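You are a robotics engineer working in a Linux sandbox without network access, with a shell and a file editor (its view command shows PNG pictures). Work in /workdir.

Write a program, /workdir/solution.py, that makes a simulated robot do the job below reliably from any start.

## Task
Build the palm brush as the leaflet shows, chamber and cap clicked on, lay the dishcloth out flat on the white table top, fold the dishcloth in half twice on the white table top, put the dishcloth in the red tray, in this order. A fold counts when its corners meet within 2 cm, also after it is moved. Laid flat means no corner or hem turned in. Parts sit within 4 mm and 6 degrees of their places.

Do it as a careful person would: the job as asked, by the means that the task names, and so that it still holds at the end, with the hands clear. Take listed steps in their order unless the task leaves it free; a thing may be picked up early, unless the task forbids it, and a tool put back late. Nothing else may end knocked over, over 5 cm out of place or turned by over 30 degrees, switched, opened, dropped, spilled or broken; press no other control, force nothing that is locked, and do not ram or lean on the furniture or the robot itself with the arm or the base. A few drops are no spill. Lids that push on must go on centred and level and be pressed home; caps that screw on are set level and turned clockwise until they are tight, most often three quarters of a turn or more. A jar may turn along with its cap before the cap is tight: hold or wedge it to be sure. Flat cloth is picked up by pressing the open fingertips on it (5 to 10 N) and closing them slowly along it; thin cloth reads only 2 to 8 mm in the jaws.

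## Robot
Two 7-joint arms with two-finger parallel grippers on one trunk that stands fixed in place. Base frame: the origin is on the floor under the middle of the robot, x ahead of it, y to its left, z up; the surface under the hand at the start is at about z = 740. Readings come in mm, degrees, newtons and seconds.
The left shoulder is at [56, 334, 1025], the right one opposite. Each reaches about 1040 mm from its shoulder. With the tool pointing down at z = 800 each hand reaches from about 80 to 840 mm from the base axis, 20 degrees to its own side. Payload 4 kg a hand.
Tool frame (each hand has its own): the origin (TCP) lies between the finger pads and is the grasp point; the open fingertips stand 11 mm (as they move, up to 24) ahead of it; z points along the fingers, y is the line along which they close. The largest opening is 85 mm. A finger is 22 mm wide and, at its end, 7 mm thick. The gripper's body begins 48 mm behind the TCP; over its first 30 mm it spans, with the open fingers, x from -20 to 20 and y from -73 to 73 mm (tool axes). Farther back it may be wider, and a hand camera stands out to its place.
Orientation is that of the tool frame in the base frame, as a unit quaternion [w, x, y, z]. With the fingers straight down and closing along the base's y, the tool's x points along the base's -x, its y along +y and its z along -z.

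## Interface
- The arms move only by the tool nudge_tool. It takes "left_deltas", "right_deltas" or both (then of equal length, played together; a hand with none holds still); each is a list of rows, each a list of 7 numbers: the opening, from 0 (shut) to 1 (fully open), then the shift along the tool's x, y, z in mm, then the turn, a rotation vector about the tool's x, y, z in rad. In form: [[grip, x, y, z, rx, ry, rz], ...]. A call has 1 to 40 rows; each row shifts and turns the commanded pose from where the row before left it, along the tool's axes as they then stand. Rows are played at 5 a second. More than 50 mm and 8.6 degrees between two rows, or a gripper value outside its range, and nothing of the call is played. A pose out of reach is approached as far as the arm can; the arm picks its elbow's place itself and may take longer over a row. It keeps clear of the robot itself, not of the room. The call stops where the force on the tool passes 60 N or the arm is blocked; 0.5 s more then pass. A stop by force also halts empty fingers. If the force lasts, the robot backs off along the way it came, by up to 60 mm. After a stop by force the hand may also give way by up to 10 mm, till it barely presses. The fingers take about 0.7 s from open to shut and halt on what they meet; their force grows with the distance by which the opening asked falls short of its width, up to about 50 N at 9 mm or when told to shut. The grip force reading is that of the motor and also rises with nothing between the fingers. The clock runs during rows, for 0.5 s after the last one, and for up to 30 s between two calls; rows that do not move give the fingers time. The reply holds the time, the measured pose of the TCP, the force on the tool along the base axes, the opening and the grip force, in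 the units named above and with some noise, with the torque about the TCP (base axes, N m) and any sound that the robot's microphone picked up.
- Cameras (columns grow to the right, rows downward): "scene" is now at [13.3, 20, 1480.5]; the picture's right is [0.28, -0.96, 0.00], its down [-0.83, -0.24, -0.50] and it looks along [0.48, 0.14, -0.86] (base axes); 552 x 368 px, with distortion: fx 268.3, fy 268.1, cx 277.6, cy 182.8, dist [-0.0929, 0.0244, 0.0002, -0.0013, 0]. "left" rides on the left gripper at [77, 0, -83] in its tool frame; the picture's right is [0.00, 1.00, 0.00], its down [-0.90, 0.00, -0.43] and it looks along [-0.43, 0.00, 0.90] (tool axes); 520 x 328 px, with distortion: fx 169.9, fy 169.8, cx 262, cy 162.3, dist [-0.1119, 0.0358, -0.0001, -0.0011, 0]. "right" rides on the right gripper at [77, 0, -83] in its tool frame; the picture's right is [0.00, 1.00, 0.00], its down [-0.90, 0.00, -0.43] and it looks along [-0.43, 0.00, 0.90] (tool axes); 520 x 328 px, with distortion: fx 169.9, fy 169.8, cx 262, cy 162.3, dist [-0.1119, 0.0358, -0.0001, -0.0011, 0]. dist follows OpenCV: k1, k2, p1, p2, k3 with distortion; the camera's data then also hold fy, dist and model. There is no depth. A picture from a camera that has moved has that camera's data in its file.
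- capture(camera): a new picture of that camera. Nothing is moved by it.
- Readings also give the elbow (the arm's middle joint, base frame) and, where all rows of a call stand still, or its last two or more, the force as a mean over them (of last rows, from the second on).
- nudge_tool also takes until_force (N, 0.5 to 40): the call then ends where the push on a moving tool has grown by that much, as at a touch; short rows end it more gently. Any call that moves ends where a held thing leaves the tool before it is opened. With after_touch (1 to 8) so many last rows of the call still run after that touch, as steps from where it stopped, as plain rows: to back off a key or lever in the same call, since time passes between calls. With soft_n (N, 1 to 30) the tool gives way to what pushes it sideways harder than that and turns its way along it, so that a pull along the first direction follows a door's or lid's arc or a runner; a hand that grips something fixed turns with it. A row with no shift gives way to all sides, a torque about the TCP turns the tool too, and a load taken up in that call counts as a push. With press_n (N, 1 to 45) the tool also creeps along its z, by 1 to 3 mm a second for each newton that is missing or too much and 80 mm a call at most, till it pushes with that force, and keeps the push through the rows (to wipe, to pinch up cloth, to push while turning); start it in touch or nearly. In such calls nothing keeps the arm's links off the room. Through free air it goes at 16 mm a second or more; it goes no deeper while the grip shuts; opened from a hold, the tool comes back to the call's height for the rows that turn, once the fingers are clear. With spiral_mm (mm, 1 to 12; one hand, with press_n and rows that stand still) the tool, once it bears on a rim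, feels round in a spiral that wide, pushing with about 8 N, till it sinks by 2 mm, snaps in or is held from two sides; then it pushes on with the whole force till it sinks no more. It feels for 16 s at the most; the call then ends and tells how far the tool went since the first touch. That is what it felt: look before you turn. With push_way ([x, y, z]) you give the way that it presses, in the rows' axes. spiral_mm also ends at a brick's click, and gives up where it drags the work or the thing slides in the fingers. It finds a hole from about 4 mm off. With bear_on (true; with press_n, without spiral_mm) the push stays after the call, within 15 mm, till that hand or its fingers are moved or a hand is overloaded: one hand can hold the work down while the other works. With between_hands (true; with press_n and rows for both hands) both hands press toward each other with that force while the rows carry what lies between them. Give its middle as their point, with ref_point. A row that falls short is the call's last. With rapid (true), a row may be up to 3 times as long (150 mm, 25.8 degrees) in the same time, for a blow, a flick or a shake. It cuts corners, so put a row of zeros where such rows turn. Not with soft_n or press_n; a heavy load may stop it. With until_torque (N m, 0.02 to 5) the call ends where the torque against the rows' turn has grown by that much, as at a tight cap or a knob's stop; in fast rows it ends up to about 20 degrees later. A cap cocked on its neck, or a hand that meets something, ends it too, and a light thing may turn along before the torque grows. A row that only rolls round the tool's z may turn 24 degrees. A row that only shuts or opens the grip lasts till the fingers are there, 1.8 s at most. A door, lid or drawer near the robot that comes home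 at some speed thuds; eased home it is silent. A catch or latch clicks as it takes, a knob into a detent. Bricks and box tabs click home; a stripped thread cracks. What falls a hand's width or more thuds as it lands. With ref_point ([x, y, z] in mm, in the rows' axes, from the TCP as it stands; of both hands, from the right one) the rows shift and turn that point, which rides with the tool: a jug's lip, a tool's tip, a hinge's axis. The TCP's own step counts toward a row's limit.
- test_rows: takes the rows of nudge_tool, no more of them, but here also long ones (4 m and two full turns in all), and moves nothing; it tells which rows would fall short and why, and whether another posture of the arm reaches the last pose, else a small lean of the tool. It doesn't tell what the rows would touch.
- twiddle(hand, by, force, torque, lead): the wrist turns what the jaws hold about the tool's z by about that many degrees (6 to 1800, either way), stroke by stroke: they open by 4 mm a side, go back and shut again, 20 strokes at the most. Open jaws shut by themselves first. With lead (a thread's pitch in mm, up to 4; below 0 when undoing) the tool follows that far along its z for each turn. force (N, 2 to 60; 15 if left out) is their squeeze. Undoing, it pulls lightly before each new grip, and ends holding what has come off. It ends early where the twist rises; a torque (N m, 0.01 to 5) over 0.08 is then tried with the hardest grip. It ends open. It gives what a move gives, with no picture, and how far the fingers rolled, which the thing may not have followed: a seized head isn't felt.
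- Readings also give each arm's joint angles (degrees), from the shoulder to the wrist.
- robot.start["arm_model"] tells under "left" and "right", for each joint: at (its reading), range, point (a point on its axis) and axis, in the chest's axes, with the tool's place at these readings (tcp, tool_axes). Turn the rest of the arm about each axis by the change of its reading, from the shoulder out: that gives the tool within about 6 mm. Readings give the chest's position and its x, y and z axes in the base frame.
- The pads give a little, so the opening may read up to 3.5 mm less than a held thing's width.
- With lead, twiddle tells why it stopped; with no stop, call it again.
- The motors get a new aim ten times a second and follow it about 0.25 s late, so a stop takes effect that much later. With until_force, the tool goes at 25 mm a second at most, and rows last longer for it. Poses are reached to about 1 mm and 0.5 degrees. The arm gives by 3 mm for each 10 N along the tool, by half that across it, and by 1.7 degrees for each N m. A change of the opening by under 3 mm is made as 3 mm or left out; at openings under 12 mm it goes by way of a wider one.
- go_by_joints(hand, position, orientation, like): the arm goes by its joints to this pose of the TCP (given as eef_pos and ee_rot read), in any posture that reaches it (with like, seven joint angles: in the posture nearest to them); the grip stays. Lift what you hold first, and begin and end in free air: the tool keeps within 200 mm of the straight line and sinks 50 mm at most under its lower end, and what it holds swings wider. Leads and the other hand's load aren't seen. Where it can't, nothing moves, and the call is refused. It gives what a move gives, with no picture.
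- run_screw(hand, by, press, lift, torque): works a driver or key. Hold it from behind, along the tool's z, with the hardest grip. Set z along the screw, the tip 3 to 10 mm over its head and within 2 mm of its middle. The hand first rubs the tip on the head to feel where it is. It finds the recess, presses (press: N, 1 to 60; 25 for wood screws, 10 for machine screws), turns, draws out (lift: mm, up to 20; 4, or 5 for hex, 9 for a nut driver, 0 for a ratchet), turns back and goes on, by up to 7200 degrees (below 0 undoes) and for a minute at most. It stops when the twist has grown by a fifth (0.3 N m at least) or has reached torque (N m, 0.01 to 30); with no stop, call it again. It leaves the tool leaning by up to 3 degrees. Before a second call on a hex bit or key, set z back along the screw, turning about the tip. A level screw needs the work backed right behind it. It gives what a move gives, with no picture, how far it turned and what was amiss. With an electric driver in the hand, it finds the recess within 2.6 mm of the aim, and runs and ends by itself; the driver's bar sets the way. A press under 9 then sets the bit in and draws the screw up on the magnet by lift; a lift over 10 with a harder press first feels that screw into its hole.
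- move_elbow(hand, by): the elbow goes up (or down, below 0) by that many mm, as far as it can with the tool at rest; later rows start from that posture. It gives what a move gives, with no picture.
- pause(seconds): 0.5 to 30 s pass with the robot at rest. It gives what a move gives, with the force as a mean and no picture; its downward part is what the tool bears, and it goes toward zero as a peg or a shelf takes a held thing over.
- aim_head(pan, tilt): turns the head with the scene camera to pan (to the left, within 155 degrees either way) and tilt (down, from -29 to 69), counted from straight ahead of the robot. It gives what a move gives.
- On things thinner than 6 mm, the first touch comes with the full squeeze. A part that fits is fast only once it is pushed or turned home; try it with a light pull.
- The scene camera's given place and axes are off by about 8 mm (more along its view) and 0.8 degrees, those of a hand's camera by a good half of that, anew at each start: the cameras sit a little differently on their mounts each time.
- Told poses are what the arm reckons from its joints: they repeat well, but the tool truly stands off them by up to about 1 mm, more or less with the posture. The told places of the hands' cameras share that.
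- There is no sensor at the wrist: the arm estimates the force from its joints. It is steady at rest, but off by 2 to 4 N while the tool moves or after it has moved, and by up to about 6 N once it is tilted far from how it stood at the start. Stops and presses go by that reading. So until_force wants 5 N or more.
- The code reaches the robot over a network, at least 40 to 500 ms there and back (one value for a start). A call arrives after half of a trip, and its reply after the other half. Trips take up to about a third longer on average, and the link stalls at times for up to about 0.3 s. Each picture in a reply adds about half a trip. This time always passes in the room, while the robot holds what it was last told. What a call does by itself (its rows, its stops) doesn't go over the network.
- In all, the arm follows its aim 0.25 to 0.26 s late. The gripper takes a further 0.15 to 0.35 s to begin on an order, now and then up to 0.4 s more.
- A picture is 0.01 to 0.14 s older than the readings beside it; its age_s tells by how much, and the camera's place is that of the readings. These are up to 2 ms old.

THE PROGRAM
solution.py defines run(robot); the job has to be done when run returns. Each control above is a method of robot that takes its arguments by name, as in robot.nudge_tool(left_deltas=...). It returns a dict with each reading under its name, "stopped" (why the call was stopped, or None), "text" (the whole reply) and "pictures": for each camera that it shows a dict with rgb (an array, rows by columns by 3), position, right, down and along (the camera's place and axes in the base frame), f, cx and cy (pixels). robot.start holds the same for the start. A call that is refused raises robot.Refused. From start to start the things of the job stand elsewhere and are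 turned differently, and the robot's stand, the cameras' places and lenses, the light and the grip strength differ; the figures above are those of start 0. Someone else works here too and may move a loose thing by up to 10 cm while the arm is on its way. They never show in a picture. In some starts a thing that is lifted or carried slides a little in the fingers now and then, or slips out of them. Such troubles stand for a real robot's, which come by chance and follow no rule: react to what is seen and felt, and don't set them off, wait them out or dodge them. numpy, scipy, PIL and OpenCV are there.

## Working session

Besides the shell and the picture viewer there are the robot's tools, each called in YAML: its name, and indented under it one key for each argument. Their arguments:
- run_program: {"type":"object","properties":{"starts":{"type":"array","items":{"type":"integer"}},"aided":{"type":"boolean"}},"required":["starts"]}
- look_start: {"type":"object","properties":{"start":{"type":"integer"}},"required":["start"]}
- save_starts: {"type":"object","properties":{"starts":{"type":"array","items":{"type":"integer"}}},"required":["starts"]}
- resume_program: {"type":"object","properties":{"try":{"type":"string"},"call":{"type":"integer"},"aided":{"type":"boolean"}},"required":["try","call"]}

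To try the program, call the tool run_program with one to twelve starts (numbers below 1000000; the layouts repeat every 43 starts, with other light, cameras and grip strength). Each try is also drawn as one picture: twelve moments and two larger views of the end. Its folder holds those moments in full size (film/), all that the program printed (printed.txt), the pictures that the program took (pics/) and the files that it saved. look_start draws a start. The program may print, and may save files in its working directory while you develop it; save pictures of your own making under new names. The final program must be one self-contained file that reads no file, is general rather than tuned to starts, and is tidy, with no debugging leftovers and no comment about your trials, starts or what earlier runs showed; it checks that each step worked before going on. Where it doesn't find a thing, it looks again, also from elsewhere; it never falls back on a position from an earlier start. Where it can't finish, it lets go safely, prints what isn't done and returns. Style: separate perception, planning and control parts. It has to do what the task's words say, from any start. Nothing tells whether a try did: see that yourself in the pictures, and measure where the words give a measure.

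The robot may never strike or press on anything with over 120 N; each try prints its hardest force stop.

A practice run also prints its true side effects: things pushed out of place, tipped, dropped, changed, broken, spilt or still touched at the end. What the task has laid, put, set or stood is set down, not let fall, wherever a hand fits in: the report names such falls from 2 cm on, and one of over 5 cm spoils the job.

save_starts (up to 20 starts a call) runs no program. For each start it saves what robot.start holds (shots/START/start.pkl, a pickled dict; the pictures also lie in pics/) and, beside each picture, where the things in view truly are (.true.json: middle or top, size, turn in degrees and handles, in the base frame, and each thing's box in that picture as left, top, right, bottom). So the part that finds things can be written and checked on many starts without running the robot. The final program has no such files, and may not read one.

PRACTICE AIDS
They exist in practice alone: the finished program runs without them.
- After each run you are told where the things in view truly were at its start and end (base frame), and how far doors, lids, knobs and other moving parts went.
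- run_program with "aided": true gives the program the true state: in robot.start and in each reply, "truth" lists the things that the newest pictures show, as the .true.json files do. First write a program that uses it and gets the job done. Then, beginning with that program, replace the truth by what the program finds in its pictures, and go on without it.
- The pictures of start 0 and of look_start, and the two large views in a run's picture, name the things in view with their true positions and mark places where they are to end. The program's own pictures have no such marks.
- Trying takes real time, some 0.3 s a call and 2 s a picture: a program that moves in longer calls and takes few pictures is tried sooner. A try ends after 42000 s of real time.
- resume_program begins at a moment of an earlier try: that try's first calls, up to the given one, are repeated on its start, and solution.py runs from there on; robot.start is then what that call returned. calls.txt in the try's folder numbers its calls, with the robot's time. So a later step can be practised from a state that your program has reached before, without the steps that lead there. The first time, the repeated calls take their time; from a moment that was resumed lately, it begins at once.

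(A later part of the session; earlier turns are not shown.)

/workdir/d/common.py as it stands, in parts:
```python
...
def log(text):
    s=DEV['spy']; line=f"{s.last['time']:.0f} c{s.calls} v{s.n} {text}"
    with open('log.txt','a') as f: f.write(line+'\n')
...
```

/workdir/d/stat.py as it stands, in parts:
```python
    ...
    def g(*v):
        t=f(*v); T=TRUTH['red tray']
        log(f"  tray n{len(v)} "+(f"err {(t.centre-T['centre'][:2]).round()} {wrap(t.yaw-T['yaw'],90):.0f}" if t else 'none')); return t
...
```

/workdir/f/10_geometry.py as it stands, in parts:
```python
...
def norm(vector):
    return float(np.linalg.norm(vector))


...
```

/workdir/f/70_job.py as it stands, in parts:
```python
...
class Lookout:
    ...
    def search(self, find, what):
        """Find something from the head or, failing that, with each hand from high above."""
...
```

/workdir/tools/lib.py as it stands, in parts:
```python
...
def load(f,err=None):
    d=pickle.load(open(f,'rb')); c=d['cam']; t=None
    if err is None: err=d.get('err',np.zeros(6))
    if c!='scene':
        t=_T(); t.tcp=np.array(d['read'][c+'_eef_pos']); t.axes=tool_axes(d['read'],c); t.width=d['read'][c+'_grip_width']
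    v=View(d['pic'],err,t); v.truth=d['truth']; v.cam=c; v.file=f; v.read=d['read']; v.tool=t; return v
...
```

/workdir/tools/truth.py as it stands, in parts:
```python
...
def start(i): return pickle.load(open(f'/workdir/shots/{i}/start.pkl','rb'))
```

run_program:
  starts: [21,24,27,29,40,5,8,56]
  aided: true

```text
start 21: the program ran to its end; ended at 517 s after 256 calls; force stops 0; side effects: none; picture: runs/117_start21/film.png
truly, at the start (base frame, mm): drip dish middle [619.0, 250.0, 756.0], turned -67.0 degrees; drain grid middle [706.0, -21.0, 748.0], turned 1.0 degrees; bristle head middle [463.0, -87.0, 758.0], turned -126.0 degrees; soap chamber middle [675.0, 97.0, 759.0], turned 116.0 degrees; push cap middle [581.0, 93.0, 750.0], turned -89.0 degrees; dishcloth middle [581.0, -275.0, 760.0], its own corners [[552.0, -246.0, 741.0], [533.0, -329.0, 741.0], [660.0, -363.0, 741.0], [677.0, -161.0, 741.0]], 35% lying open; white table top top [610.0, 150.0, 740.0], turned 90.0 degrees; set tray top [411.0, 126.0, 744.0], turned -63.0 degrees; sandal soap middle [455.0, 315.0, 749.0], turned -81.0 degrees; rose soap middle [370.0, 315.0, 749.0], turned -95.0 degrees; red tray middle [411.0, 126.0, 754.0], turned -63.0 degrees; sampler box right back ear middle [511.0, 414.0, 741.0], turned to 0.0 degrees (shut 90.0, open 0.0); sampler box right side middle [422.0, 414.0, 741.0], turned to -0.0 degrees (shut 90.0, open 0.0); sampler box right lid wing middle [598.0, 425.0, 741.0], turned to 0.0 degrees (shut 90.0, open 0.0); sampler box right front ear middle [332.0, 414.0, 741.0], turned to -0.0 degrees (shut 90.0, open 0.0); sampler box back wall middle [511.0, 520.0, 741.0], turned to -0.0 degrees (shut 90.0, open 0.0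)
truly, at the end (base frame, mm): drip dish middle [620.0, 250.0, 756.0], turned -67.0 degrees; bristle head middle [619.0, 251.0, 782.0], turned -89.0 degrees; soap chamber middle [619.0, 251.0, 812.0], turned 128.0 degrees; push cap middle [619.0, 251.0, 835.0], turned -102.0 degrees; dishcloth middle [430.0, 114.0, 748.0], its own corners [[401.0, 22.0, 750.0], [415.0, 16.0, 745.0], [415.0, 17.0, 747.0], [400.0, 23.0, 748.0]], 27% lying open; white table top top [610.0, 150.0, 740.0], turned 90.0 degrees; set tray top [411.0, 126.0, 744.0], turned -63.0 degrees; sampler box left side middle [422.0, 626.0, 741.0], turned to -0.0 degrees (shut 90.0, open 0.0); sampler box left front ear middle [332.0, 626.0, 741.0], turned to -0.0 degrees (shut 90.0, open 0.0); sampler box middle [422.0, 520.0, 741.0], turned -90.0 degrees; sampler box front wall middle [333.0, 520.0, 741.0], turned to -0.0 degrees (shut 90.0, open 0.0); neem soap middle [415.0, 725.0, 749.0], turned -88.0 degrees; sampler box wall top middle [305.0, 520.0, 741.0], turned to -0.0 degrees (shut 90.0, open 0.0); lemon soap middle [330.0, 725.0, 749.0], turned -102.0 degrees; sampler box left back ear middle [511.0, 626.0, 741.0], turned to 0.0 degrees (shut 90.0, open 0.0); sampler box inner wall middle [277.0, 520.0, 741.0], turned to -0.0 degrees (shut 90.0, open 0.0)
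truly, parts that move: sampler box right back ear turns from 90 (shut) to 0 (open) degrees: 0 at the start, 0 to 0 on the way, 0 at the end; sampler box right side turns from 90 (shut) to 0 (open) degrees: -0 at the start, -0 to -0 on the way, -0 at the end; sampler box right lid wing turns from 90 (shut) to 0 (open) degrees: 0 at the start, 0 to 0 on the way, 0 at the end; sampler box right front ear turns from 90 (shut) to 0 (open) degrees: -0 at the start, -0 to -0 on the way, -0 at the end; sampler box back wall turns from 90 (shut) to 0 (open) degrees: -0 at the start, -0 to -0 on the way, -0 at the end; sampler box left side turns from 90 (shut) to 0 (open) degrees: -0 at the start, -0 to -0 on the way, -0 at the end; sampler box left front ear turns from 90 (shut) to 0 (open) degrees: -0 at the start, -0 to -0 on the way, -0 at the end; sampler box front wall turns from 90 (shut) to 0 (open) degrees: -0 at the start, -0 to -0 on the way, -0 at the end

start 24: the program ran to its end; ended at 549 s after 289 calls; force stops 0; side effects: none; picture: runs/117_start24/film.png
truly, at the start (base frame, mm): drip dish middle [664.0, -18.0, 756.0], turned -145.0 degrees; drain grid middle [770.0, 142.0, 748.0], turned -13.0 degrees; bristle head middle [624.0, 108.0, 758.0], turned -137.0 degrees; soap chamber middle [615.0, 238.0, 759.0], turned -61.0 degrees; push cap middle [570.0, -61.0, 750.0], turned 135.0 degrees; dishcloth middle [623.0, -292.0, 759.0], its own corners [[588.0, -248.0, 741.0], [575.0, -349.0, 741.0], [675.0, -337.0, 741.0], [622.0, -191.0, 743.0]], 29% lying open; white table top top [660.0, 150.0, 740.0], turned 90.0 degrees; set tray top [400.0, 53.0, 744.0], turned -104.0 degrees; red tray middle [400.0, 53.0, 754.0],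 turned -104.0 degrees; rose soap middle [420.0, 315.0, 749.0], turned -95.0 degrees; sandal soap middle [505.0, 315.0, 749.0], turned -81.0 degrees; sampler box right side middle [472.0, 414.0, 741.0], turned to -0.0 degrees (shut 90.0, open 0.0); sampler box right front ear middle [382.0, 414.0, 741.0], turned to -0.0 degrees (shut 90.0, open 0.0); sampler box right back ear middle [561.0, 414.0, 741.0], turned to 0.0 degrees (shut 90.0, open 0.0)
truly, at the end (base frame, mm): drip dish middle [664.0, -19.0, 756.0], turned -145.0 degrees; bristle head middle [663.0, -18.0, 782.0], turned -144.0 degrees; soap chamber middle [663.0, -18.0, 812.0], turned -78.0 degrees; push cap middle [663.0, -18.0, 835.0], turned 149.0 degrees; dishcloth middle [467.0, -236.0, 745.0], its own corners [[534.0, -305.0, 742.0], [538.0, -302.0, 751.0], [538.0, -304.0, 747.0], [534.0, -309.0, 744.0]], 25% lying open; white table top top [660.0, 150.0, 740.0], turned 90.0 degrees; set tray top [400.0, 53.0, 744.0], turned -104.0 degrees; red tray middle [400.0, 53.0, 754.0], turned -104.0 degrees
truly, parts that move: sampler box right side turns from 90 (shut) to 0 (open) degrees: -0 at the start, -0 to -0 on the way, -0 at the end; sampler box right front ear turns from 90 (shut) to 0 (open) degrees: -0 at the start, -0 to -0 on the way, -0 at the end; sampler box right back ear turns from 90 (shut) to 0 (open) degrees: 0 at the start, 0 to 0 on the way, 0 at the end; sampler box left front ear turns from 90 (shut) to 0 (open) degrees: -0 at the start, -0 to -0 on the way, -0 at the end; sampler box front wall turns from 90 (shut) to 0 (open) degrees: -0 at the start, -0 to -0 on the way, -0 at the end; sampler box left side turns from 90 (shut) to 0 (open) degrees: -0 at the start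, -0 to -0 on the way, -0 at the end; sampler box wall top turns from 90 (shut) to 0 (open) degrees: -0 at the start, -0 to -0 on the way, -0 at the end; sampler box inner wall turns from 90 (shut) to 0 (open) degrees: -0 at the start, -0 to -0 on the way, -0 at the end

start 27: the program crashed; ended at 723 s after 312 calls; force stops 0; side effects: none; picture: runs/117_start27/film.png
truly, at the start (base frame, mm): drip dish middle [586.0, 307.0, 756.0], turned 157.0 degrees; drain grid middle [555.0, 148.0, 748.0], turned 34.0 degrees; bristle head middle [580.0, -83.0, 758.0], turned -71.0 degrees; soap chamber middle [673.0, -64.0, 759.0], turned 173.0 degrees; push cap middle [639.0, 84.0, 750.0], turned 35.0 degrees; dishcloth middle [572.0, -280.0, 760.0], its own corners [[528.0, -221.0, 741.0], [527.0, -333.0, 741.0], [617.0, -345.0, 741.0], [595.0, -170.0, 741.0]], 29% lying open; white table top top [610.0, 150.0, 740.0], turned 90.0 degrees; set tray top [370.0, 0.0, 744.0], turned -69.0 degrees; sandal soap middle [455.0, 315.0, 749.0], turned -81.0 degrees; rose soap middle [370.0, 315.0, 749.0], turned -95.0 degrees; sampler box right back ear middle [511.0, 414.0, 741.0], turned to 0.0 degrees (shut 90.0, open 0.0); sampler box right side middle [422.0, 414.0, 741.0], turned to -0.0 degrees (shut 90.0, open 0.0); sampler box right front ear middle [332.0, 414.0, 741.0], turned to -0.0 degrees (shut 90.0, open 0.0); sampler box right lid wing middle [598.0, 425.0, 741.0], turned to 0.0 degrees (shut 90.0, open 0.0); red tray middle [370.0, 0.0, 754.0], turned -69.0 degrees; sampler box back wall middle [511.0, 520.0, 741.0], turned to -0.0 degrees (shut 90.0, open 0.0)
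truly, at the end (base frame, mm): drip dish middle [586.0, 307.0, 756.0], turned 157.0 degrees; bristle head middle [586.0, 307.0, 782.0], turned -34.0 degrees; soap chamber middle [586.0, 307.0, 812.0], turned -170.0 degrees; push cap middle [586.0, 307.0, 835.0], turned 57.0 degrees; dishcloth middle [267.0, -293.0, 744.0], its own corners [[337.0, -346.0, 741.0], [330.0, -349.0, 756.0], [347.0, -360.0, 741.0], [336.0, -350.0, 742.0]], 28% lying open; white table top top [610.0, 150.0, 740.0], turned 90.0 degrees; set tray top [368.0, 6.0, 744.0], turned -71.0 degrees; sampler box middle [422.0, 520.0, 741.0], turned -90.0 degrees; sampler box front wall middle [333.0, 520.0, 741.0], turned to -0.0 degrees (shut 90.0, open 0.0); sampler box wall top middle [305.0, 520.0, 741.0], turned to -0.0 degrees (shut 90.0, open 0.0); sampler box inner wall middle [277.0, 520.0, 741.0], turned to -0.0 degrees (shut 90.0, open 0.0); sampler box left side middle [422.0, 626.0, 741.0], turned to -0.0 degrees (shut 90.0, open 0.0); sampler box left front ear middle [332.0, 626.0, 741.0], turned to -0.0 degrees (shut 90.0, open 0.0); sampler box right side middle [422.0, 414.0, 741.0], turned to -0.0 degrees (shut 90.0, open 0.0); sampler box right front ear middle [332.0, 414.0, 741.0], turned to -0.0 degrees (shut 90.0, open 0.0); sampler box back wall middle [511.0, 520.0, 741.0], turned to -0.0 degrees (shut 90.0, open 0.0)
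truly, parts that move: sampler box right back ear turns from 90 (shut) to 0 (open) degrees: 0 at the start, 0 to 0 on the way, 0 at the end; sampler box right side turns from 90 (shut) to 0 (open) degrees: -0 at the start, -0 to -0 on the way, -0 at the end; sampler box right front ear turns from 90 (shut) to 0 (open) degrees: -0 at the start, -0 to -0 on the way, -0 at the end; sampler box right lid wing turns from 90 (shut) to 0 (open) degrees: 0 at the start, 0 to 0 on the way, 0 at the end; sampler box back wall turns from 90 (shut) to 0 (open) degrees: -0 at the start, -0 to -0 on the way, -0 at the end; sampler box left side turns from 90 (shut) to 0 (open) degrees: -0 at the start, -0 to -0 on the way, -0 at the end; sampler box left front ear turns from 90 (shut) to 0 (open) degrees: -0 at the start, -0 to -0 on the way, -0 at the end; sampler box front wall turns from 90 (shut) to 0 (open) degrees: -0 at the start, -0 to -0 on the way, -0 at the end
Traceback (most recent call last):
  File "solution.py", line 2108, in run
    try: _run(Spy(robot))
         ~~~~^^^^^^^^^^^^
  File "solution.py", line 2005, in run
    ClothFolder(arms, lookout, builder.place).work()
    ~~~~~~~~~~~~~~~~~~~~~~~~~~~~~~~~~~~~~~~~~~~~~~^^
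  File "solution.py", line 2105, in _work
    _w(s)
    ~~^^^
  File "solution.py", line 1786, in work
    self.finish()
    ~~~~~~~~~~~^^
  File "solution.py", line 1793, in finish
    step = self.next_step(cloth)
  File "solution.py", line 2075, in _next
    if (r and r.__name__ in STOP) or DEV['n']>DEV.get('max',16): raise Done()
                                                                 ^^^^^^^^^^^^
<run_path>.Done

During handling of the above exception, another exception occurred:

Traceback (most recent call last):
  File "solution.py", line 2109, in run
    except Done: log('stopped'); DEV['arms'].park()
                                 ~~~~~~~~~~~~~~~~^^
  File "solution.py", line 1374, in park
    self.fly(goal)
    ~~~~~~~~^^^^^^
  File "solution.py", line 1365, in fly
    self.travel(*way)
    ~~~~~~~~~~~^^^^^^
  File "solution.py", line 1351, in travel
    self.move(*way, step=46.0, turn=8.0)
    ~~~~~~~~~^^^^^^^^^^^^^^^^^^^^^^^^^^^
  File "solution.py", line 1347, in move
    raise Trouble(f"a move ended early ({reason})")
<run_path>.Trouble: a move ended early (out of reach)

start 29: the program ran to its end; ended at 436 s after 235 calls; force stops 0; side effects: none; picture: runs/117_start29/film.png
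truly, at the start (base frame, mm): drip dish middle [519.0, 78.0, 756.0], turned -76.0 degrees; drain grid middle [657.0, 192.0, 748.0], turned 64.0 degrees; bristle head middle [525.0, 211.0, 758.0], turned -78.0 degrees; soap chamber middle [697.0, 296.0, 759.0], turned -105.0 degrees; push cap middle [663.0, 17.0, 750.0], turned 42.0 degrees; dishcloth middle [545.0, -290.0, 758.0], its own corners [[470.0, -266.0, 741.0], [529.0, -352.0, 741.0], [639.0, -289.0, 745.0], [550.0, -158.0, 741.0]], 29% lying open; white table top top [610.0, 150.0, 740.0], turned 90.0 degrees; set tray top [341.0, 113.0, 744.0], turned -96.0 degrees; sandal soap middle [455.0, 315.0, 749.0], turned -81.0 degrees; rose soap middle [370.0, 315.0, 749.0], turned -95.0 degrees; sampler box right side middle [422.0, 414.0, 741.0], turned to -0.0 degrees (shut 90.0, open 0.0); sampler box right back ear middle [511.0, 414.0, 741.0], turned to 0.0 degrees (shut 90.0, open 0.0); sampler box right front ear middle [332.0, 414.0, 741.0], turned to -0.0 degrees (shut 90.0, open 0.0); sampler box right lid wing middle [598.0, 425.0, 741.0], turned to 0.0 degrees (shut 90.0, open 0.0); red tray middle [341.0, 113.0, 754.0], turned -96.0 degrees; sampler box middle [422.0, 520.0, 741.0], turned -90.0 degrees
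truly, at the end (base frame, mm): drip dish middle [519.0, 78.0, 756.0], turned -76.0 degrees; bristle head middle [520.0, 78.0, 782.0], turned -92.0 degrees; soap chamber middle [520.0, 78.0, 812.0], turned -135.0 degrees; push cap middle [520.0, 78.0, 835.0], turned 116.0 degrees; dishcloth middle [426.0, -263.0, 746.0], its own corners [[496.0, -297.0, 741.0], [501.0, -321.0, 769.0], [495.0, -323.0, 766.0], [496.0, -327.0, 745.0]], 25% lying open; white table top top [610.0, 150.0, 740.0], turned 90.0 degrees; set tray top [341.0, 113.0, 744.0], turned -96.0 degrees; red tray middle [341.0, 113.0, 754.0], turned -96.0 degrees; sweeper cover middle [580.0, -680.0, 757.0], turned -90.0 degrees
truly, parts that move: sampler box right side turns from 90 (shut) to 0 (open) degrees: -0 at the start, -0 to -0 on the way, -0 at the end; sampler box right back ear turns from 90 (shut) to 0 (open) degrees: 0 at the start, 0 to 0 on the way, 0 at the end; sampler box right front ear turns from 90 (shut) to 0 (open) degrees: -0 at the start, -0 to -0 on the way, -0 at the end; sampler box right lid wing turns from 90 (shut) to 0 (open) degrees: 0 at the start, 0 to 0 on the way, 0 at the end; sampler box left side turns from 90 (shut) to 0 (open) degrees: -0 at the start, -0 to -0 on the way, -0 at the end; sampler box left front ear turns from 90 (shut) to 0 (open) degrees: -0 at the start, -0 to -0 on the way, -0 at the end; sampler box front wall turns from 90 (shut) to 0 (open) degrees: -0 at the start, -0 to -0 on the way, -0 at the end; sampler box wall top turns from 90 (shut) to 0 (open) degrees: -0 at the start, -0 to -0 on the way, -0 at the end

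start 40: the program ran to its end; ended at 574 s after 281 calls; force stops 0; side effects: none; picture: runs/117_start40/film.png
truly, at the start (base frame, mm): drip dish middle [612.0, 316.0, 756.0], turned -161.0 degrees; drain grid middle [578.0, 12.0, 748.0], turned -63.0 degrees; bristle head middle [674.0, 144.0, 758.0], turned -109.0 degrees; soap chamber middle [594.0, 148.0, 759.0], turned -110.0 degrees; push cap middle [485.0, 209.0, 750.0], turned -12.0 degrees; dishcloth middle [545.0, -224.0, 758.0], its own corners [[465.0, -197.0, 742.0], [527.0, -297.0, 741.0], [671.0, -293.0, 744.0], [565.0, -74.0, 741.0]], 40% lying open; white table top top [610.0, 150.0, 740.0], turned 90.0 degrees; set tray top [363.0, 21.0, 744.0], turned -106.0 degrees; sandal soap middle [455.0, 315.0, 749.0], turned -81.0 degrees; rose soap middle [370.0, 315.0, 749.0], turned -95.0 degrees; sampler box right back ear middle [511.0, 414.0, 741.0], turned to 0.0 degrees (shut 90.0, open 0.0); sampler box right side middle [422.0, 414.0, 741.0], turned to -0.0 degrees (shut 90.0, open 0.0); sampler box right lid wing middle [598.0, 425.0, 741.0], turned to 0.0 degrees (shut 90.0, open 0.0); sampler box right front ear middle [332.0, 414.0, 741.0], turned to -0.0 degrees (shut 90.0, open 0.0); red tray middle [363.0, 21.0, 754.0], turned -106.0 degrees; sampler box back wall middle [512.0, 520.0, 741.0], turned to -0.0 degrees (shut 90.0, open 0.0)
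truly, at the end (base frame, mm): drip dish middle [612.0, 316.0, 756.0], turned -161.0 degrees; bristle head middle [613.0, 317.0, 782.0], turned 10.0 degrees; soap chamber middle [613.0, 317.0, 812.0], turned -93.0 degrees; push cap middle [613.0, 317.0, 835.0], turned 3.0 degrees; dishcloth middle [361.0, 27.0, 748.0], its own corners [[275.0, -27.0, 748.0], [283.0, -27.0, 745.0], [279.0, -24.0, 745.0], [273.0, -22.0, 748.0]], 26% lying open; white table top top [610.0, 150.0, 740.0], turned 90.0 degrees; set tray top [363.0, 21.0, 744.0], turned -106.0 degrees; sampler box left side middle [422.0, 626.0, 741.0], turned to -0.0 degrees (shut 90.0, open 0.0); sampler box left front ear middle [332.0, 626.0, 741.0], turned to -0.0 degrees (shut 90.0, open 0.0); sampler box middle [422.0, 520.0, 741.0], turned -90.0 degrees; sampler box front wall middle [333.0, 520.0, 741.0], turned to -0.0 degrees (shut 90.0, open 0.0); sampler box wall top middle [305.0, 520.0, 741.0], turned to -0.0 degrees (shut 90.0, open 0.0); neem soap middle [415.0, 725.0, 749.0], turned -88.0 degrees; sampler box left back ear middle [511.0, 626.0, 741.0], turned to 0.0 degrees (shut 90.0, open 0.0); sampler box inner wall middle [278.0, 520.0, 741.0], turned to -0.0 degrees (shut 90.0, open 0.0); lemon soap middle [330.0, 725.0, 749.0], turned -102.0 degrees
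truly, parts that move: sampler box right back ear turns from 90 (shut) to 0 (open) degrees: 0 at the start, 0 to 0 on the way, 0 at the end; sampler box right side turns from 90 (shut) to 0 (open) degrees: -0 at the start, -0 to -0 on the way, -0 at the end; sampler box right lid wing turns from 90 (shut) to 0 (open) degrees: 0 at the start, 0 to 0 on the way, 0 at the end; sampler box right front ear turns from 90 (shut) to 0 (open) degrees: -0 at the start, -0 to -0 on the way, -0 at the end; sampler box back wall turns from 90 (shut) to 0 (open) degrees: -0 at the start, -0 to -0 on the way, -0 at the end; sampler box left side turns from 90 (shut) to 0 (open) degrees: -0 at the start, -0 to -0 on the way, -0 at the end; sampler box left front ear turns from 90 (shut) to 0 (open) degrees: -0 at the start, -0 to -0 on the way, -0 at the end; sampler box front wall turns from 90 (shut) to 0 (open) degrees: -0 at the start, -0 to -0 on the way, -0 at the end

start 5: the program crashed; ended at 503 s after 282 calls; force stops 0; side effects: none; picture: runs/117_start5/film.png
truly, at the start (base frame, mm): drip dish middle [553.0, 116.0, 756.0], turned -101.0 degrees; drain grid middle [591.0, 211.0, 748.0], turned -179.0 degrees; bristle head middle [672.0, 175.0, 758.0], turned -65.0 degrees; soap chamber middle [583.0, 7.0, 759.0], turned 68.0 degrees; push cap middle [537.0, 334.0, 750.0], turned -26.0 degrees; dishcloth middle [536.0, -182.0, 761.0], its own corners [[492.0, -155.0, 741.0], [514.0, -251.0, 744.0], [612.0, -216.0, 741.0], [598.0, -61.0, 754.0]], 26% lying open; white table top top [610.0, 250.0, 740.0], turned 90.0 degrees; set tray top [354.0, 182.0, 744.0], turned -86.0 degrees; sandal soap middle [455.0, 415.0, 749.0], turned -81.0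 degrees; rose soap middle [370.0, 415.0, 749.0], turned -95.0 degrees; sampler box right back ear middle [511.0, 514.0, 741.0], turned to 0.0 degrees (shut 90.0, open 0.0); sampler box right side middle [422.0, 514.0, 741.0], turned to -0.0 degrees (shut 90.0, open 0.0); sampler box right lid wing middle [598.0, 525.0, 741.0], turned to 0.0 degrees (shut 90.0, open 0.0); sampler box right front ear middle [332.0, 514.0, 741.0], turned to -0.0 degrees (shut 90.0, open 0.0); sampler box back wall middle [512.0, 620.0, 741.0], turned to -0.0 degrees (shut 90.0, open 0.0); red tray middle [354.0, 182.0, 754.0], turned -86.0 degrees
truly, at the end (base frame, mm): drip dish middle [554.0, 116.0, 756.0], turned -100.0 degrees; bristle head middle [553.0, 115.0, 782.0], turned 26.0 degrees; soap chamber middle [553.0, 115.0, 812.0], turned 78.0 degrees; push cap middle [553.0, 115.0, 835.0], turned -49.0 degrees; dishcloth middle [268.0, -285.0, 745.0], its own corners [[335.0, -325.0, 741.0], [337.0, -352.0, 748.0], [341.0, -352.0, 743.0], [340.0, -350.0, 742.0]], 25% lying open; white table top top [610.0, 250.0, 740.0], turned 90.0 degrees; set tray top [354.0, 182.0, 744.0], turned -86.0 degrees; sampler box right side middle [422.0, 514.0, 741.0], turned to -0.0 degrees (shut 90.0, open 0.0); sampler box right front ear middle [332.0, 514.0, 741.0], turned to -0.0 degrees (shut 90.0, open 0.0); rose soap middle [370.0, 415.0, 749.0], turned -95.0 degrees; sampler box front wall middle [333.0, 620.0, 741.0], turned to -0.0 degrees (shut 90.0, open 0.0); sampler box middle [422.0, 620.0, 741.0], turned -90.0 degrees; sandal soap middle [455.0, 415.0, 749.0], turned -81.0 degrees; sampler box wall top middle [305.0, 620.0, 741.0], turned to -0.0 degrees (shut 90.0, open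 0.0); sampler box right back ear middle [511.0, 514.0, 741.0], turned to 0.0 degrees (shut 90.0, open 0.0); sampler box inner wall middle [278.0, 620.0, 741.0], turned to -0.0 degrees (shut 90.0, open 0.0)
truly, parts that move: sampler box right back ear turns from 90 (shut) to 0 (open) degrees: 0 at the start, 0 to 0 on the way, 0 at the end; sampler box right side turns from 90 (shut) to 0 (open) degrees: -0 at the start, -0 to -0 on the way, -0 at the end; sampler box right lid wing turns from 90 (shut) to 0 (open) degrees: 0 at the start, 0 to 0 on the way, 0 at the end; sampler box right front ear turns from 90 (shut) to 0 (open) degrees: -0 at the start, -0 to -0 on the way, -0 at the end; sampler box back wall turns from 90 (shut) to 0 (open) degrees: -0 at the start, -0 to -0 on the way, -0 at the end; sampler box front wall turns from 90 (shut) to 0 (open) degrees: -0 at the start, -0 to -0 on the way, -0 at the end; sampler box wall top turns from 90 (shut) to 0 (open) degrees: -0 at the start, -0 to -0 on the way, -0 at the end; sampler box inner wall turns from 90 (shut) to 0 (open) degrees: -0 at the start, -0 to -0 on the way, -0 at the end
Traceback (most recent call last):
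  File "solution.py", line 2108, in run
    try: _run(Spy(robot))
         ~~~~^^^^^^^^^^^^
  File "solution.py", line 2005, in run
    ClothFolder(arms, lookout, builder.place).work()
    ~~~~~~~~~~~~~~~~~~~~~~~~~~~~~~~~~~~~~~~~~~~~~~^^
  File "solution.py", line 2105, in _work
    _w(s)
    ~~^^^
  File "solution.py", line 1786, in work
    self.finish()
    ~~~~~~~~~~~^^
  File "solution.py", line 1793, in finish
    step = self.next_step(cloth)
  File "solution.py", line 2075, in _next
    if (r and r.__name__ in STOP) or DEV['n']>DEV.get('max',16): raise Done()
                                                                 ^^^^^^^^^^^^
<run_path>.Done

During handling of the above exception, another exception occurred:

Traceback (most recent call last):
  File "solution.py", line 2109, in run
    except Done: log('stopped'); DEV['arms'].park()
                                 ~~~~~~~~~~~~~~~~^^
  File "solution.py", line 1374, in park
    self.fly(goal)
    ~~~~~~~~^^^^^^
  File "solution.py", line 1365, in fly
    self.travel(*way)
    ~~~~~~~~~~~^^^^^^
  File "solution.py", line 1351, in travel
    self.move(*way, step=46.0, turn=8.0)
    ~~~~~~~~~^^^^^^^^^^^^^^^^^^^^^^^^^^^
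  File "solution.py", line 1347, in move
    raise Trouble(f"a move ended early ({reason})")
<run_path>.Trouble: a move ended early (out of reach)

start 8: the program ran to its end; ended at 479 s after 251 calls; force stops 0; side effects: dish cloth is still touched; picture: runs/117_start8/film.png
truly, at the start (base frame, mm): drip dish middle [572.0, 84.0, 756.0], turned 46.0 degrees; drain grid middle [724.0, 136.0, 748.0], turned 85.0 degrees; bristle head middle [627.0, -40.0, 758.0], turned -145.0 degrees; soap chamber middle [473.0, -97.0, 759.0], turned -10.0 degrees; push cap middle [602.0, 301.0, 750.0], turned -128.0 degrees; dishcloth middle [569.0, -280.0, 762.0], its own corners [[532.0, -222.0, 741.0], [527.0, -336.0, 746.0], [654.0, -329.0, 741.0], [658.0, -180.0, 754.0]], 25% lying open; white table top top [610.0, 150.0, 740.0], turned 90.0 degrees; set tray top [344.0, 89.0, 744.0], turned -94.0 degrees; sandal soap middle [455.0, 315.0, 749.0], turned -81.0 degrees; rose soap middle [370.0, 315.0, 749.0], turned -95.0 degrees; red tray middle [344.0, 89.0, 754.0], turned -94.0 degrees; sampler box right side middle [422.0, 414.0, 741.0], turned to -0.0 degrees (shut 90.0, open 0.0); sampler box right front ear middle [332.0, 414.0, 741.0], turned to -0.0 degrees (shut 90.0, open 0.0); sampler box right back ear middle [511.0, 414.0, 741.0], turned to 0.0 degrees (shut 90.0, open 0.0)
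truly, at the end (base frame, mm): drip dish middle [573.0, 84.0, 756.0], turned 46.0 degrees; bristle head middle [573.0, 84.0, 782.0], turned -134.0 degrees; soap chamber middle [573.0, 84.0, 812.0], turned 10.0 degrees; push cap middle [573.0, 84.0, 835.0], turned -150.0 degrees; dishcloth middle [240.0, -113.0, 906.0], its own corners [[236.0, -188.0, 884.0], [287.0, -194.0, 889.0], [249.0, -207.0, 883.0], [243.0, -187.0, 864.0]], 10% lying open; white table top top [610.0, 150.0, 740.0], turned 90.0 degrees; set tray top [344.0, 89.0, 744.0], turned -94.0 degrees; sampler box middle [422.0, 520.0, 741.0], turned -90.0 degrees; sampler box front wall middle [333.0, 520.0, 741.0], turned to -0.0 degrees (shut 90.0, open 0.0); sampler box left side middle [422.0, 626.0, 741.0], turned to -0.0 degrees (shut 90.0, open 0.0); sampler box left front ear middle [332.0, 626.0, 741.0], turned to -0.0 degrees (shut 90.0, open 0.0); sampler box wall top middle [305.0, 520.0, 741.0], turned to -0.0 degrees (shut 90.0, open 0.0); red tray middle [344.0, 89.0, 754.0], turned -94.0 degrees; sampler box inner wall middle [277.0, 520.0, 741.0], turned to -0.0 degrees (shut 90.0, open 0.0); sampler box back wall middle [511.0, 520.0, 741.0], turned to -0.0 degrees (shut 90.0, open 0.0); sampler box left back ear middle [511.0, 626.0, 741.0], turned to 0.0 degrees (shut 90.0, open 0.0)
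truly, parts that move: sampler box right side turns from 90 (shut) to 0 (open) degrees: -0 at the start, -0 to -0 on the way, -0 at the end; sampler box right front ear turns from 90 (shut) to 0 (open) degrees: -0 at the start, -0 to -0 on the way, -0 at the end; sampler box right back ear turns from 90 (shut) to 0 (open) degrees: 0 at the start, 0 to 0 on the way, 0 at the end; sampler box left side turns from 90 (shut) to 0 (open) degrees: -0 at the start, -0 to -0 on the way, -0 at the end; sampler box left front ear turns from 90 (shut) to 0 (open) degrees: -0 at the start, -0 to -0 on the way, -0 at the end; sampler box front wall turns from 90 (shut) to 0 (open) degrees: -0 at the start, -0 to -0 on the way, -0 at the end; sampler box wall top turns from 90 (shut) to 0 (open) degrees: -0 at the start, -0 to -0 on the way, -0 at the end; sampler box left back ear turns from 90 (shut) to 0 (open) degrees: 0 at the start, 0 to 0 on the way, 0 at the end

start 56: the program ran to its end; ended at 706 s after 363 calls; force stops 0; side effects: none; picture: runs/117_start56/film.png
truly, at the start (base frame, mm): drip dish middle [736.0, -165.0, 756.0], turned 85.0 degrees; drain grid middle [721.0, 27.0, 748.0], turned -14.0 degrees; bristle head middle [638.0, 33.0, 758.0], turned 93.0 degrees; soap chamber middle [749.0, 210.0, 759.0], turned -101.0 degrees; push cap middle [698.0, -70.0, 750.0], turned -26.0 degrees; dishcloth middle [665.0, -376.0, 759.0], its own corners [[644.0, -336.0, 741.0], [617.0, -421.0, 741.0], [729.0, -464.0, 741.0], [750.0, -277.0, 741.0]], 28% lying open; white table top top [710.0, 50.0, 740.0], turned 90.0 degrees; set tray top [439.0, 23.0, 744.0], turned -93.0 degrees; rose soap middle [470.0, 215.0, 749.0], turned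 -95.0 degrees; red tray middle [439.0, 23.0, 754.0], turned -93.0 degrees; sandal soap middle [555.0, 215.0, 749.0], turned -81.0 degrees; sampler box right front ear middle [432.0, 314.0, 741.0], turned to -0.0 degrees (shut 90.0, open 0.0); sampler box right side middle [522.0, 314.0, 741.0], turned to -0.0 degrees (shut 90.0, open 0.0); sampler box right back ear middle [611.0, 314.0, 741.0], turned to 0.0 degrees (shut 90.0, open 0.0); sampler box front wall middle [433.0, 420.0, 741.0], turned to -0.0 degrees (shut 90.0, open 0.0); sampler box wall top middle [405.0, 420.0, 741.0], turned to -0.0 degrees (shut 90.0, open 0.0)
truly, at the end (base frame, mm): drip dish middle [736.0, -165.0, 756.0], turned 85.0 degrees; bristle head middle [738.0, -165.0, 782.0], turned 74.0 degrees; soap chamber middle [738.0, -165.0, 812.0], turned -159.0 degrees; push cap middle [738.0, -165.0, 835.0], turned -35.0 degrees; dishcloth middle [536.0, -324.0, 743.0], its own corners [[446.0, -508.0, 744.0], [614.0, -374.0, 741.0], [621.0, -137.0, 745.0], [384.0, -222.0, 741.0]], 86% lying open; white table top top [710.0, 50.0, 740.0], turned 90.0 degrees; set tray top [439.0, 23.0, 744.0], turned -93.0 degrees; lemon soap middle [430.0, 625.0, 749.0], turned -102.0 degrees; sampler box left front ear middle [432.0, 526.0, 741.0], turned to -0.0 degrees (shut 90.0, open 0.0); neem soap middle [515.0, 625.0, 749.0], turned -88.0 degrees; sampler box left side middle [522.0, 526.0, 741.0], turned to -0.0 degrees (shut 90.0, open 0.0); sampler box inner wall middle [378.0, 420.0, 741.0], turned to -0.0 degrees (shut 90.0, open 0.0); sampler box wall top middle [405.0, 420.0, 741.0], turned to -0.0 degrees (shut 90.0, open 0.0); sampler box front wall middle [433.0, 420.0, 741.0], turned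 to -0.0 degrees (shut 90.0, open 0.0); pumice middle [600.0, 625.0, 749.0], turned -74.0 degrees; sampler box middle [522.0, 420.0, 741.0], turned -90.0 degrees
truly, parts that move: sampler box right front ear turns from 90 (shut) to 0 (open) degrees: -0 at the start, -0 to -0 on the way, -0 at the end; sampler box right side turns from 90 (shut) to 0 (open) degrees: -0 at the start, -0 to -0 on the way, -0 at the end; sampler box right back ear turns from 90 (shut) to 0 (open) degrees: 0 at the start, 0 to 0 on the way, 0 at the end; sampler box front wall turns from 90 (shut) to 0 (open) degrees: -0 at the start, -0 to -0 on the way, -0 at the end; sampler box wall top turns from 90 (shut) to 0 (open) degrees: -0 at the start, -0 to -0 on the way, -0 at the end; sampler box left front ear turns from 90 (shut) to 0 (open) degrees: -0 at the start, -0 to -0 on the way, -0 at the end; sampler box left side turns from 90 (shut) to 0 (open) degrees: -0 at the start, -0 to -0 on the way, -0 at the end; sampler box inner wall turns from 90 (shut) to 0 (open) degrees: -0 at the start, -0 to -0 on the way, -0 at the end
```

```bash
cd /workdir && cat > tools/sm <<'E'
#!/bin/bash
# sm RUN : one-paragraph summary per start
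python - "$1" <<'P'
import sys,glob,re
for d in sorted(glob.glob(f'/workdir/runs/{sys.argv[1]}*')):
    o=[]
    for l in open(d+'/log.txt'):
        p=l.rstrip().split(' ',3); c,t=p[1],p[3].strip()
        if t.startswith('SEEN'):
            w=t.split(); step=w[-1]; m=re.search(r'SPREAD (\d+)',t); g=re.search(r'gaps (\S+) (\S+)',t)
            import numpy as np
            v='S'+m[1] if m and float(w[1])<.33 and step!='spread' else 'g%.0f'%max(np.linalg.norm(eval(x)) for x in g.groups()) if g and step=='fold_again' else w[1]
            o.append(f"{c}:{v}>{ {'spread':'sp','fold_once':'F1','fold_again':'F2','put_in_tray':'T'}.get(step,step)}")
        elif t.startswith('BRUSH'): b=eval(t[6:]); o.append(f"B{max(x[0] for x in b)}/{b[-1][1]}")
        elif t.startswith('draw'): o.append('d')
        elif t.startswith(('take','held','faces','slide','push','tray n','table err','by joints','span')) or 'is in place' in t or 'left the tool' in t or 'snap' in t or 'click' in t: pass
        else: o.append(f"[{c} {t[:70]}]")
    e=[l for l in open(d+'/printed.txt') if 'Error' in l]
    print(d.split('/')[-1],p[0]+'s',' '.join(o)[:900],e[-1][:150] if e else '')
P
E
chmod +x tools/sm; tools/sm 117; grep -h "table err\|tray n" runs/117*/log.txt | cut -d' ' -f4- | tr -s ' ' | tr '\n' ';'
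```

```text
117_start21 517s B1.4/835 c137:0.43>sp c156:0.99>F1 c171:g4>F2 c178:g3>F2 c185:g3>F2 c192:g3>F2 c199:g3>F2 c216:S9>T c223:S10>T c230:S11>T c250:S17>None [c256 The job is done.] 
117_start24 549s [c110 fit the push cap: the fingers missed the push cap] [c150 check the brush: the brush stood 2.1 mm off the middle] B1.4/835 c167:0.3>sp d c174:0.5>sp d c181:0.59>sp c201:0.88>sp c219:0.97>sp c238:0.97>sp d c245:0.98>F1 c260:g4>F2 c267:g6>F2 [c280 ! ['left hand out of reach, approached as far as the arm can: row 24 (] [c280 dishcloth: a move ended early (out of reach)] [c282 ! ['left hand out of reach, approached as far as the arm can: row 2 (r] [c282 let go of the dishcloth: a move ended early (out of reach)] [c285 ! ['left hand out of reach, approached as far as the arm can: row 1 (r] [c285 let go of the dishcloth: a move ended early (out of reach)] [c286 ! ['left hand out of reach, approached as far as the arm can: row 2 (r] [c288 ! ['left hand out of reach, approached as far as the arm can: row 2 (r] [c288 let go of the dishcloth: a move ended early (out of reach)] [c289 ! ['left  
117_start27 722s [c130 check the brush: the brush stood 2.7 mm off the middle] B1.0/835 c147:0.33>sp d c154:0.54>sp d c161:0.57>sp c178:0.77>sp d c185:0.8>sp d c192:0.8>sp c213:0.87>sp d c220:0.93>sp c238:0.98>F1 c253:g15>F2 c260:g16>F2 c267:g17>F2 c274:g18>F2 c281:g20>F2 c298:S25>T c305:S25>T [c306 ! ['left hand out of reach, approached as far as the arm can: row 7 (r] [c306 dishcloth: a move ended early (out of reach)] c311:S25>T [c311 stopped] [c312 ! ['left hand out of reach, approached as far as the arm can: row 17 (] 
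117_start29 436s [c130 check the brush: the brush stood 2.7 mm off the middle] B1.4/835 c147:0.34>sp d c154:0.73>sp c175:0.98>F1 c190:g29>F2 c197:g30>F2 c204:g30>F2 c211:g30>F2 c226:S37>T [c226 dishcloth: there is no room to slide the cloth] [c228 ! ['left hand out of reach, approached as far as the arm can: row 1 (r] [c228 let go of the dishcloth: a move ended early (out of reach)] [c231 ! ['left hand out of reach, approached as far as the arm can: row 1 (r] [c231 let go of the dishcloth: a move ended early (out of reach)] [c232 ! ['left hand out of reach, approached as far as the arm can: row 2 (r] [c234 ! ['left hand out of reach, approached as far as the arm can: row 2 (r] [c234 let go of the dishcloth: a move ended early (out of reach)] [c235 ! ['left hand out of reach, approached as far as the arm can: row 2 (r] [c235 Giving up: could not let go of the dishcloth. Not done: lay the dishcl] 
117_start40 574s B1.4/835 c136:0.41>sp c156:0.98>F1 c171:g13>F2 c178:g13>F2 c185:g13>F2 c192:g13>F2 c199:g13>F2 c206:g14>F2 c213:g13>F2 c220:g13>F2 c227:g13>F2 c234:g13>F2 c249:S10>T c256:S12>T c276:S12>None [c277 ! ['right hand out of reach, approached as far as the arm can: row 10 ] [c277 check the brush: a move ended early (out of reach)] [c278 ! ['right hand out of reach, approached as far as the arm can: row 2 (] [c278 check the brush: a move ended early (out of reach)] [c279 ! ['right hand out of reach, approached as far as the arm can: row 2 (] [c279 check the brush: a move ended early (out of reach)] [c280 ! ['right hand out of reach, approached as far as the arm can: row 2 (] [c280 check the brush: a move ended early (out of reach)] [c280 The brush could not be seen to stand in the middle of its dish.] [c281 ! ['right hand out of reach, approached as far as the arm can: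 row 2 (] [c281 Giving up: 
117_start5 503s [c129 check the brush: the brush stood 2.8 mm off the middle] B1.4/835 c146:0.33>sp d c153:0.42>sp d c160:0.6>sp c178:0.98>F1 c193:g31>F2 c200:g26>F2 c207:g25>F2 c214:g24>F2 c221:g24>F2 c228:g24>F2 c235:g23>F2 c250:S27>T c257:S28>T [c258 ! ['left hand out of reach, approached as far as the arm can: row 7 (r] [c258 dishcloth: a move ended early (out of reach)] c263:S28>T [c264 ! ['left hand out of reach, approached as far as the arm can: row 7 (r] [c264 dishcloth: a move ended early (out of reach)] c269:S28>T [c270 ! ['left hand out of reach, approached as far as the arm can: row 7 (r] [c270 dishcloth: a move ended early (out of reach)] c275:S28>T [c276 ! ['left hand out of reach, approached as far as the arm can: row 7 (r] [c276 dishcloth: a move ended early (out of reach)] c281:S28>T [c281 stopped] [c282 ! ['left hand out of reach, approached as far as the arm can: row 17 (] 
117_start56 701s B2.0/835 c160:0.3>sp d c167:0.33>sp d c174:0.35>sp c191:0.31>sp d c198:0.51>sp d c205:0.57>sp c223:0.76>sp c240:0.88>sp d c247:0.9>sp c263:0.97>sp c280:0.94>sp d c287:0.94>sp c305:0.95>sp d d c312:0.94>sp d d c319:0.94>sp c341:0.85>sp c362:0.86>sp [c362 stopped] 
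117_start8 478s [c130 check the brush: the brush stood 2.1 mm off the middle] B0.0/835 c147:0.28>sp d c154:0.57>sp d c161:0.68>sp c178:0.99>F1 c193:g4>F2 c200:g5>F2 c207:g5>F2 c224:S8>T c231:S8>T [c241 ! ['right hand out of reach, approached as far as the arm can: row 12 ] [c241 dishcloth: a move ended early (out of reach)] [c244 ! ['left hand out of reach, approached as far as the arm can: row 18 (] [c244 let go of the dishcloth: a move ended early (out of reach)] [c245 ! ['left hand out of reach, approached as far as the arm can: row 2 (r] [c247 ! ['left hand out of reach, approached as far as the arm can: row 1 (r] [c247 let go of the dishcloth: a move ended early (out of reach)] [c248 ! ['left hand out of reach, approached as far as the arm can: row 1 (r] [c250 ! ['left hand out of reach, approached as far as the arm can: row 1 (r] [c250 let go of the dishcloth: a move ended early (out of reach)] [c 
 table err -0.5 -3.2; tray n2 err [2. 7.] -0; table err -0.7 -3.4; table err 0.5 -3.3; table err -0.6 -3.5; table err 0.2 -4.2; tray n2 err [3. 0.] 0; table err 1.5 -5.7; table err 0.4 -3.6; table err 0.1 -4.2;
```

```bash
cd /workdir
for s in 24 27 29 40 8; do grep -m1 "out of reach, app" runs/117_start$s/log.txt | cut -c1-190; done
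cat > /tmp/t.py <<'E'
import pickle,glob,sys
for s,n in ((24,3),(27,5),(29,4),(40,4),(8,4)):
    fs=sorted(glob.glob(f'/workdir/runs/117_start{s}/v*_right.pkl')); print(s)
    for f in fs[-n:]:
        r=pickle.load(open(f,'rb'))['read']; print('  ',f[-14:-10],[round(x) for x in r['left_joint angles']],[round(x) for x in r['right_joint angles']],[round(x) for x in r['left_eef_pos']])
d=pickle.load(open('/workdir/shots/0/start.pkl','rb')); m=d['arm_model']; print(m.keys()); print(m['left'])
E
python /tmp/t.py; grep slide runs/117_start{21,40,5}/log.txt | cut -d' ' -f4- | tr -s ' ' | cut -c1-70
```

```text
540 c280 v61   ! ['left hand out of reach, approached as far as the arm can: row 24 (row 24: joint 7 at its end (1 is at the shoulder); short by 2.0 mm and 8.0 degrees)']
710 c306 v71   ! ['left hand out of reach, approached as far as the arm can: row 7 (row 7: joint 6, 7 at its end (1 is at the shoulder); short by 5.0 mm and 5.0 degrees)']
428 c228 v55   ! ['left hand out of reach, approached as far as the arm can: row 1 (row 1: joint 7 at its end (1 is at the shoulder); short by 14.0 mm and 1.0 degrees)']
568 c277 v73   ! ['right hand out of reach, approached as far as the arm can: row 10 (row 10: joint 6, 7 at its end (1 is at the shoulder); short by 21.0 mm and 2.0 degr']
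462 c241 v60   ! ['right hand out of reach, approached as far as the arm can: row 12 (row 12: joint 4 at its end (1 is at the shoulder); short by 20.0 mm and 0.0 degrees']
24
   v058 [44, 37, -12, 83, 8, 61, 32] [-52, 27, -60, 120, 30, 50, 65] [386, -81, 897]
   v060 [14, 60, -61, 130, -32, -32, -6] [-79, 48, -44, 138, -5, 34, 43] [243, -150, 823]
   v061 [12, 81, -59, 130, -11, -45, -6] [-77, 66, -36, 134, 0, 28, 47] [244, -161, 759]
27
   v066 [32, 53, -49, 128, -23, -31, -29] [-78, 41, -23, 138, -13, 43, 68] [194, -191, 823]
   v067 [30, 72, -49, 129, -5, -50, -28] [-78, 60, -20, 133, -10, 37, 71] [195, -201, 758]
   v069 [26, 81, -106, 65, -92, -108, 175] [-38, 23, -30, 112, 15, 49, 90] [423, -139, 895]
   v071 [32, 75, -100, 83, -104, -101, 152] [-16, 3, 12, 136, -1, 40, 119] [263, -146, 895]
   v073 [32, 76, -100, 82, -103, -102, 153] [-14, 4, 14, 136, -1, 40, 118] [270, -147, 896]
29
   v050 [51, 39, -14, 80, 10, 62, 23] [-45, 13, -31, 126, 10, 43, 98] [335, -131, 895]
   v052 [31, 54, -51, 127, -25, -32, -26] [-70, 39, -11, 138, -21, 45, 79] [194, -194, 824]
   v053 [30, 73, -50, 128, -6, -50, -27] [-72, 58, -12, 134, -20, 38, 83] [195, -206, 758]
   v055 [25, 86, -116, 69, -85, -115, 175] [-27, 22, -20, 112, 10, 48, 91] [428, -115, 894]
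40
   v068 [45, 45, -30, 126, 0, -27, -60] [-27, 48, 50, 138, -43, 70, 120] [195, -203, 823]
   v069 [44, 61, -29, 127, 9, -48, -57] [-34, 65, 38, 134, -52, 69, 128] [195, -213, 757]
   v071 [-58, 48, -83, 137, -6, 30, -89] [-2, 17, -32, 141, -82, 38, -59] [248, 120, 945]
   v073 [-23, 45, -82, 117, 50, 66, 9] [-12, 71, -105, 113, -114, -96, 165] [362, 168, 895]
8
   v055 [25, 82, -109, 67, -90, -110, 175] [-31, 22, -23, 112, 12, 48, 91] [424, -127, 895]
   v057 [30, 75, -100, 88, -105, -101, 149] [-2, 2, 22, 138, -1, 40, 115] [259, -126, 895]
   v059 [20, 94, -95, 128, -51, -73, 29] [-34, 43, 37, 140, -42, 62, 113] [195, -190, 824]
   v060 [17, 108, -86, 128, -28, -68, 30] [-40, 61, 29, 136, -50, 60, 122] [195, -203, 759]
dict_keys(['left', 'right'])
{'at': [-42.13, 27.32, -71.65, 89.72, 26.07, 81.92, 148.67], 'range': [[-175.0, 175.0], [-126.0, 126.0], [-175.0, 175.0], [2.0, 145.0], [-175.0, 175.0], [-117.0, 117.0], [-175.0, 175.0]], 'point': [[60.0, 330.0, -128.4], [56.4, 334.0, 0.0], [123.7, 403.5, 186.9], [192.7, 463.1, 376.6], [366.3, 350.8, 350.2], [455.9, 296.1, 335.4], [455.8, 295.8, 167.9]], 'axis': [[0.0, 0.0, -1.0], [-0.6708, 0.7416, 0.0], [0.3404, 0.3078, 0.8885], [0.4142, 0.7992, -0.4356], [0.8458, -0.5147, -0.1401], [0.5198, 0.8543, -0.0005], [0.0001, -0.0006, -1.0]], 'slides': [False, False, False, False, False, False, False], 'tcp': [455.8, 295.7, 25.9], 'tool_axes': [[-1.0, -0.0002, -0.0001], [-0.0002, 1.0, -0.0006], [0.0001, -0.0006, -1.0]]}
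 slide [[1, -65], [0, -44]] over [-62. -77.]
 slide [[-105, 0], [-100, 0]] over [-82. -75.]
 slide [[0, -26], [0, -20]] over [23. 13.]
 slide [[-14, 0], [-9, 0]] over [ 9. 16.]
 slide [[-157, 0], [-161, 0]] over [-132. -138.]
 slide [[1, 0], [-9, 0]] over [27. 13.]
 slide [[1, -78], [0, -55]] over [-66. -76.]
 slide [[2, -10], [0, -39]] over [-92. -74.]
 slide [[3, 2], [0, -38]] over [-103. -76.]
 slide [[3, 2], [0, -36]] over [-105. -78.]
 slide [[3, 2], [0, -35]] over [-107. -81.]
 slide [[3, 2], [0, -33]] over [-109. -85.]
 slide [[2, 2], [0, -32]] over [-110. -87.]
 slide [[-117, 0], [-112, 0]] over [-93. -88.]
 slide [[-26, 0], [-28, 0]] over [-1. -4.]
 slide [[-163, 0], [-160, 0]] over [-139. -136.]
 slide [[1, -68], [0, -47]] over [-61. -74.]
 slide [[2, 1], [0, -26]] over [-91. -78.]
 slide [[-109, 0], [-102, 0]] over [-86. -77.]
 slide [[1, -36], [0, -17]] over [24. 4.]
 slide [[-15, 0], [-15, 0]] over [10. 8.]
 slide [[-11, 0], [-14, 0]] over [14. 10.]
 slide [[-156, 0], [-164, 0]] over [-130. -141.]
 slide [[-2, 0], [-14, 0]] over [25. 8.]
 slide [[-1, 0], [-14, 0]] over [25. 8.]
 slide [[-1, 0], [-14, 0]] over [25. 8.]
 slide [[-1, 0], [-14, 0]] over [25. 8.]
```

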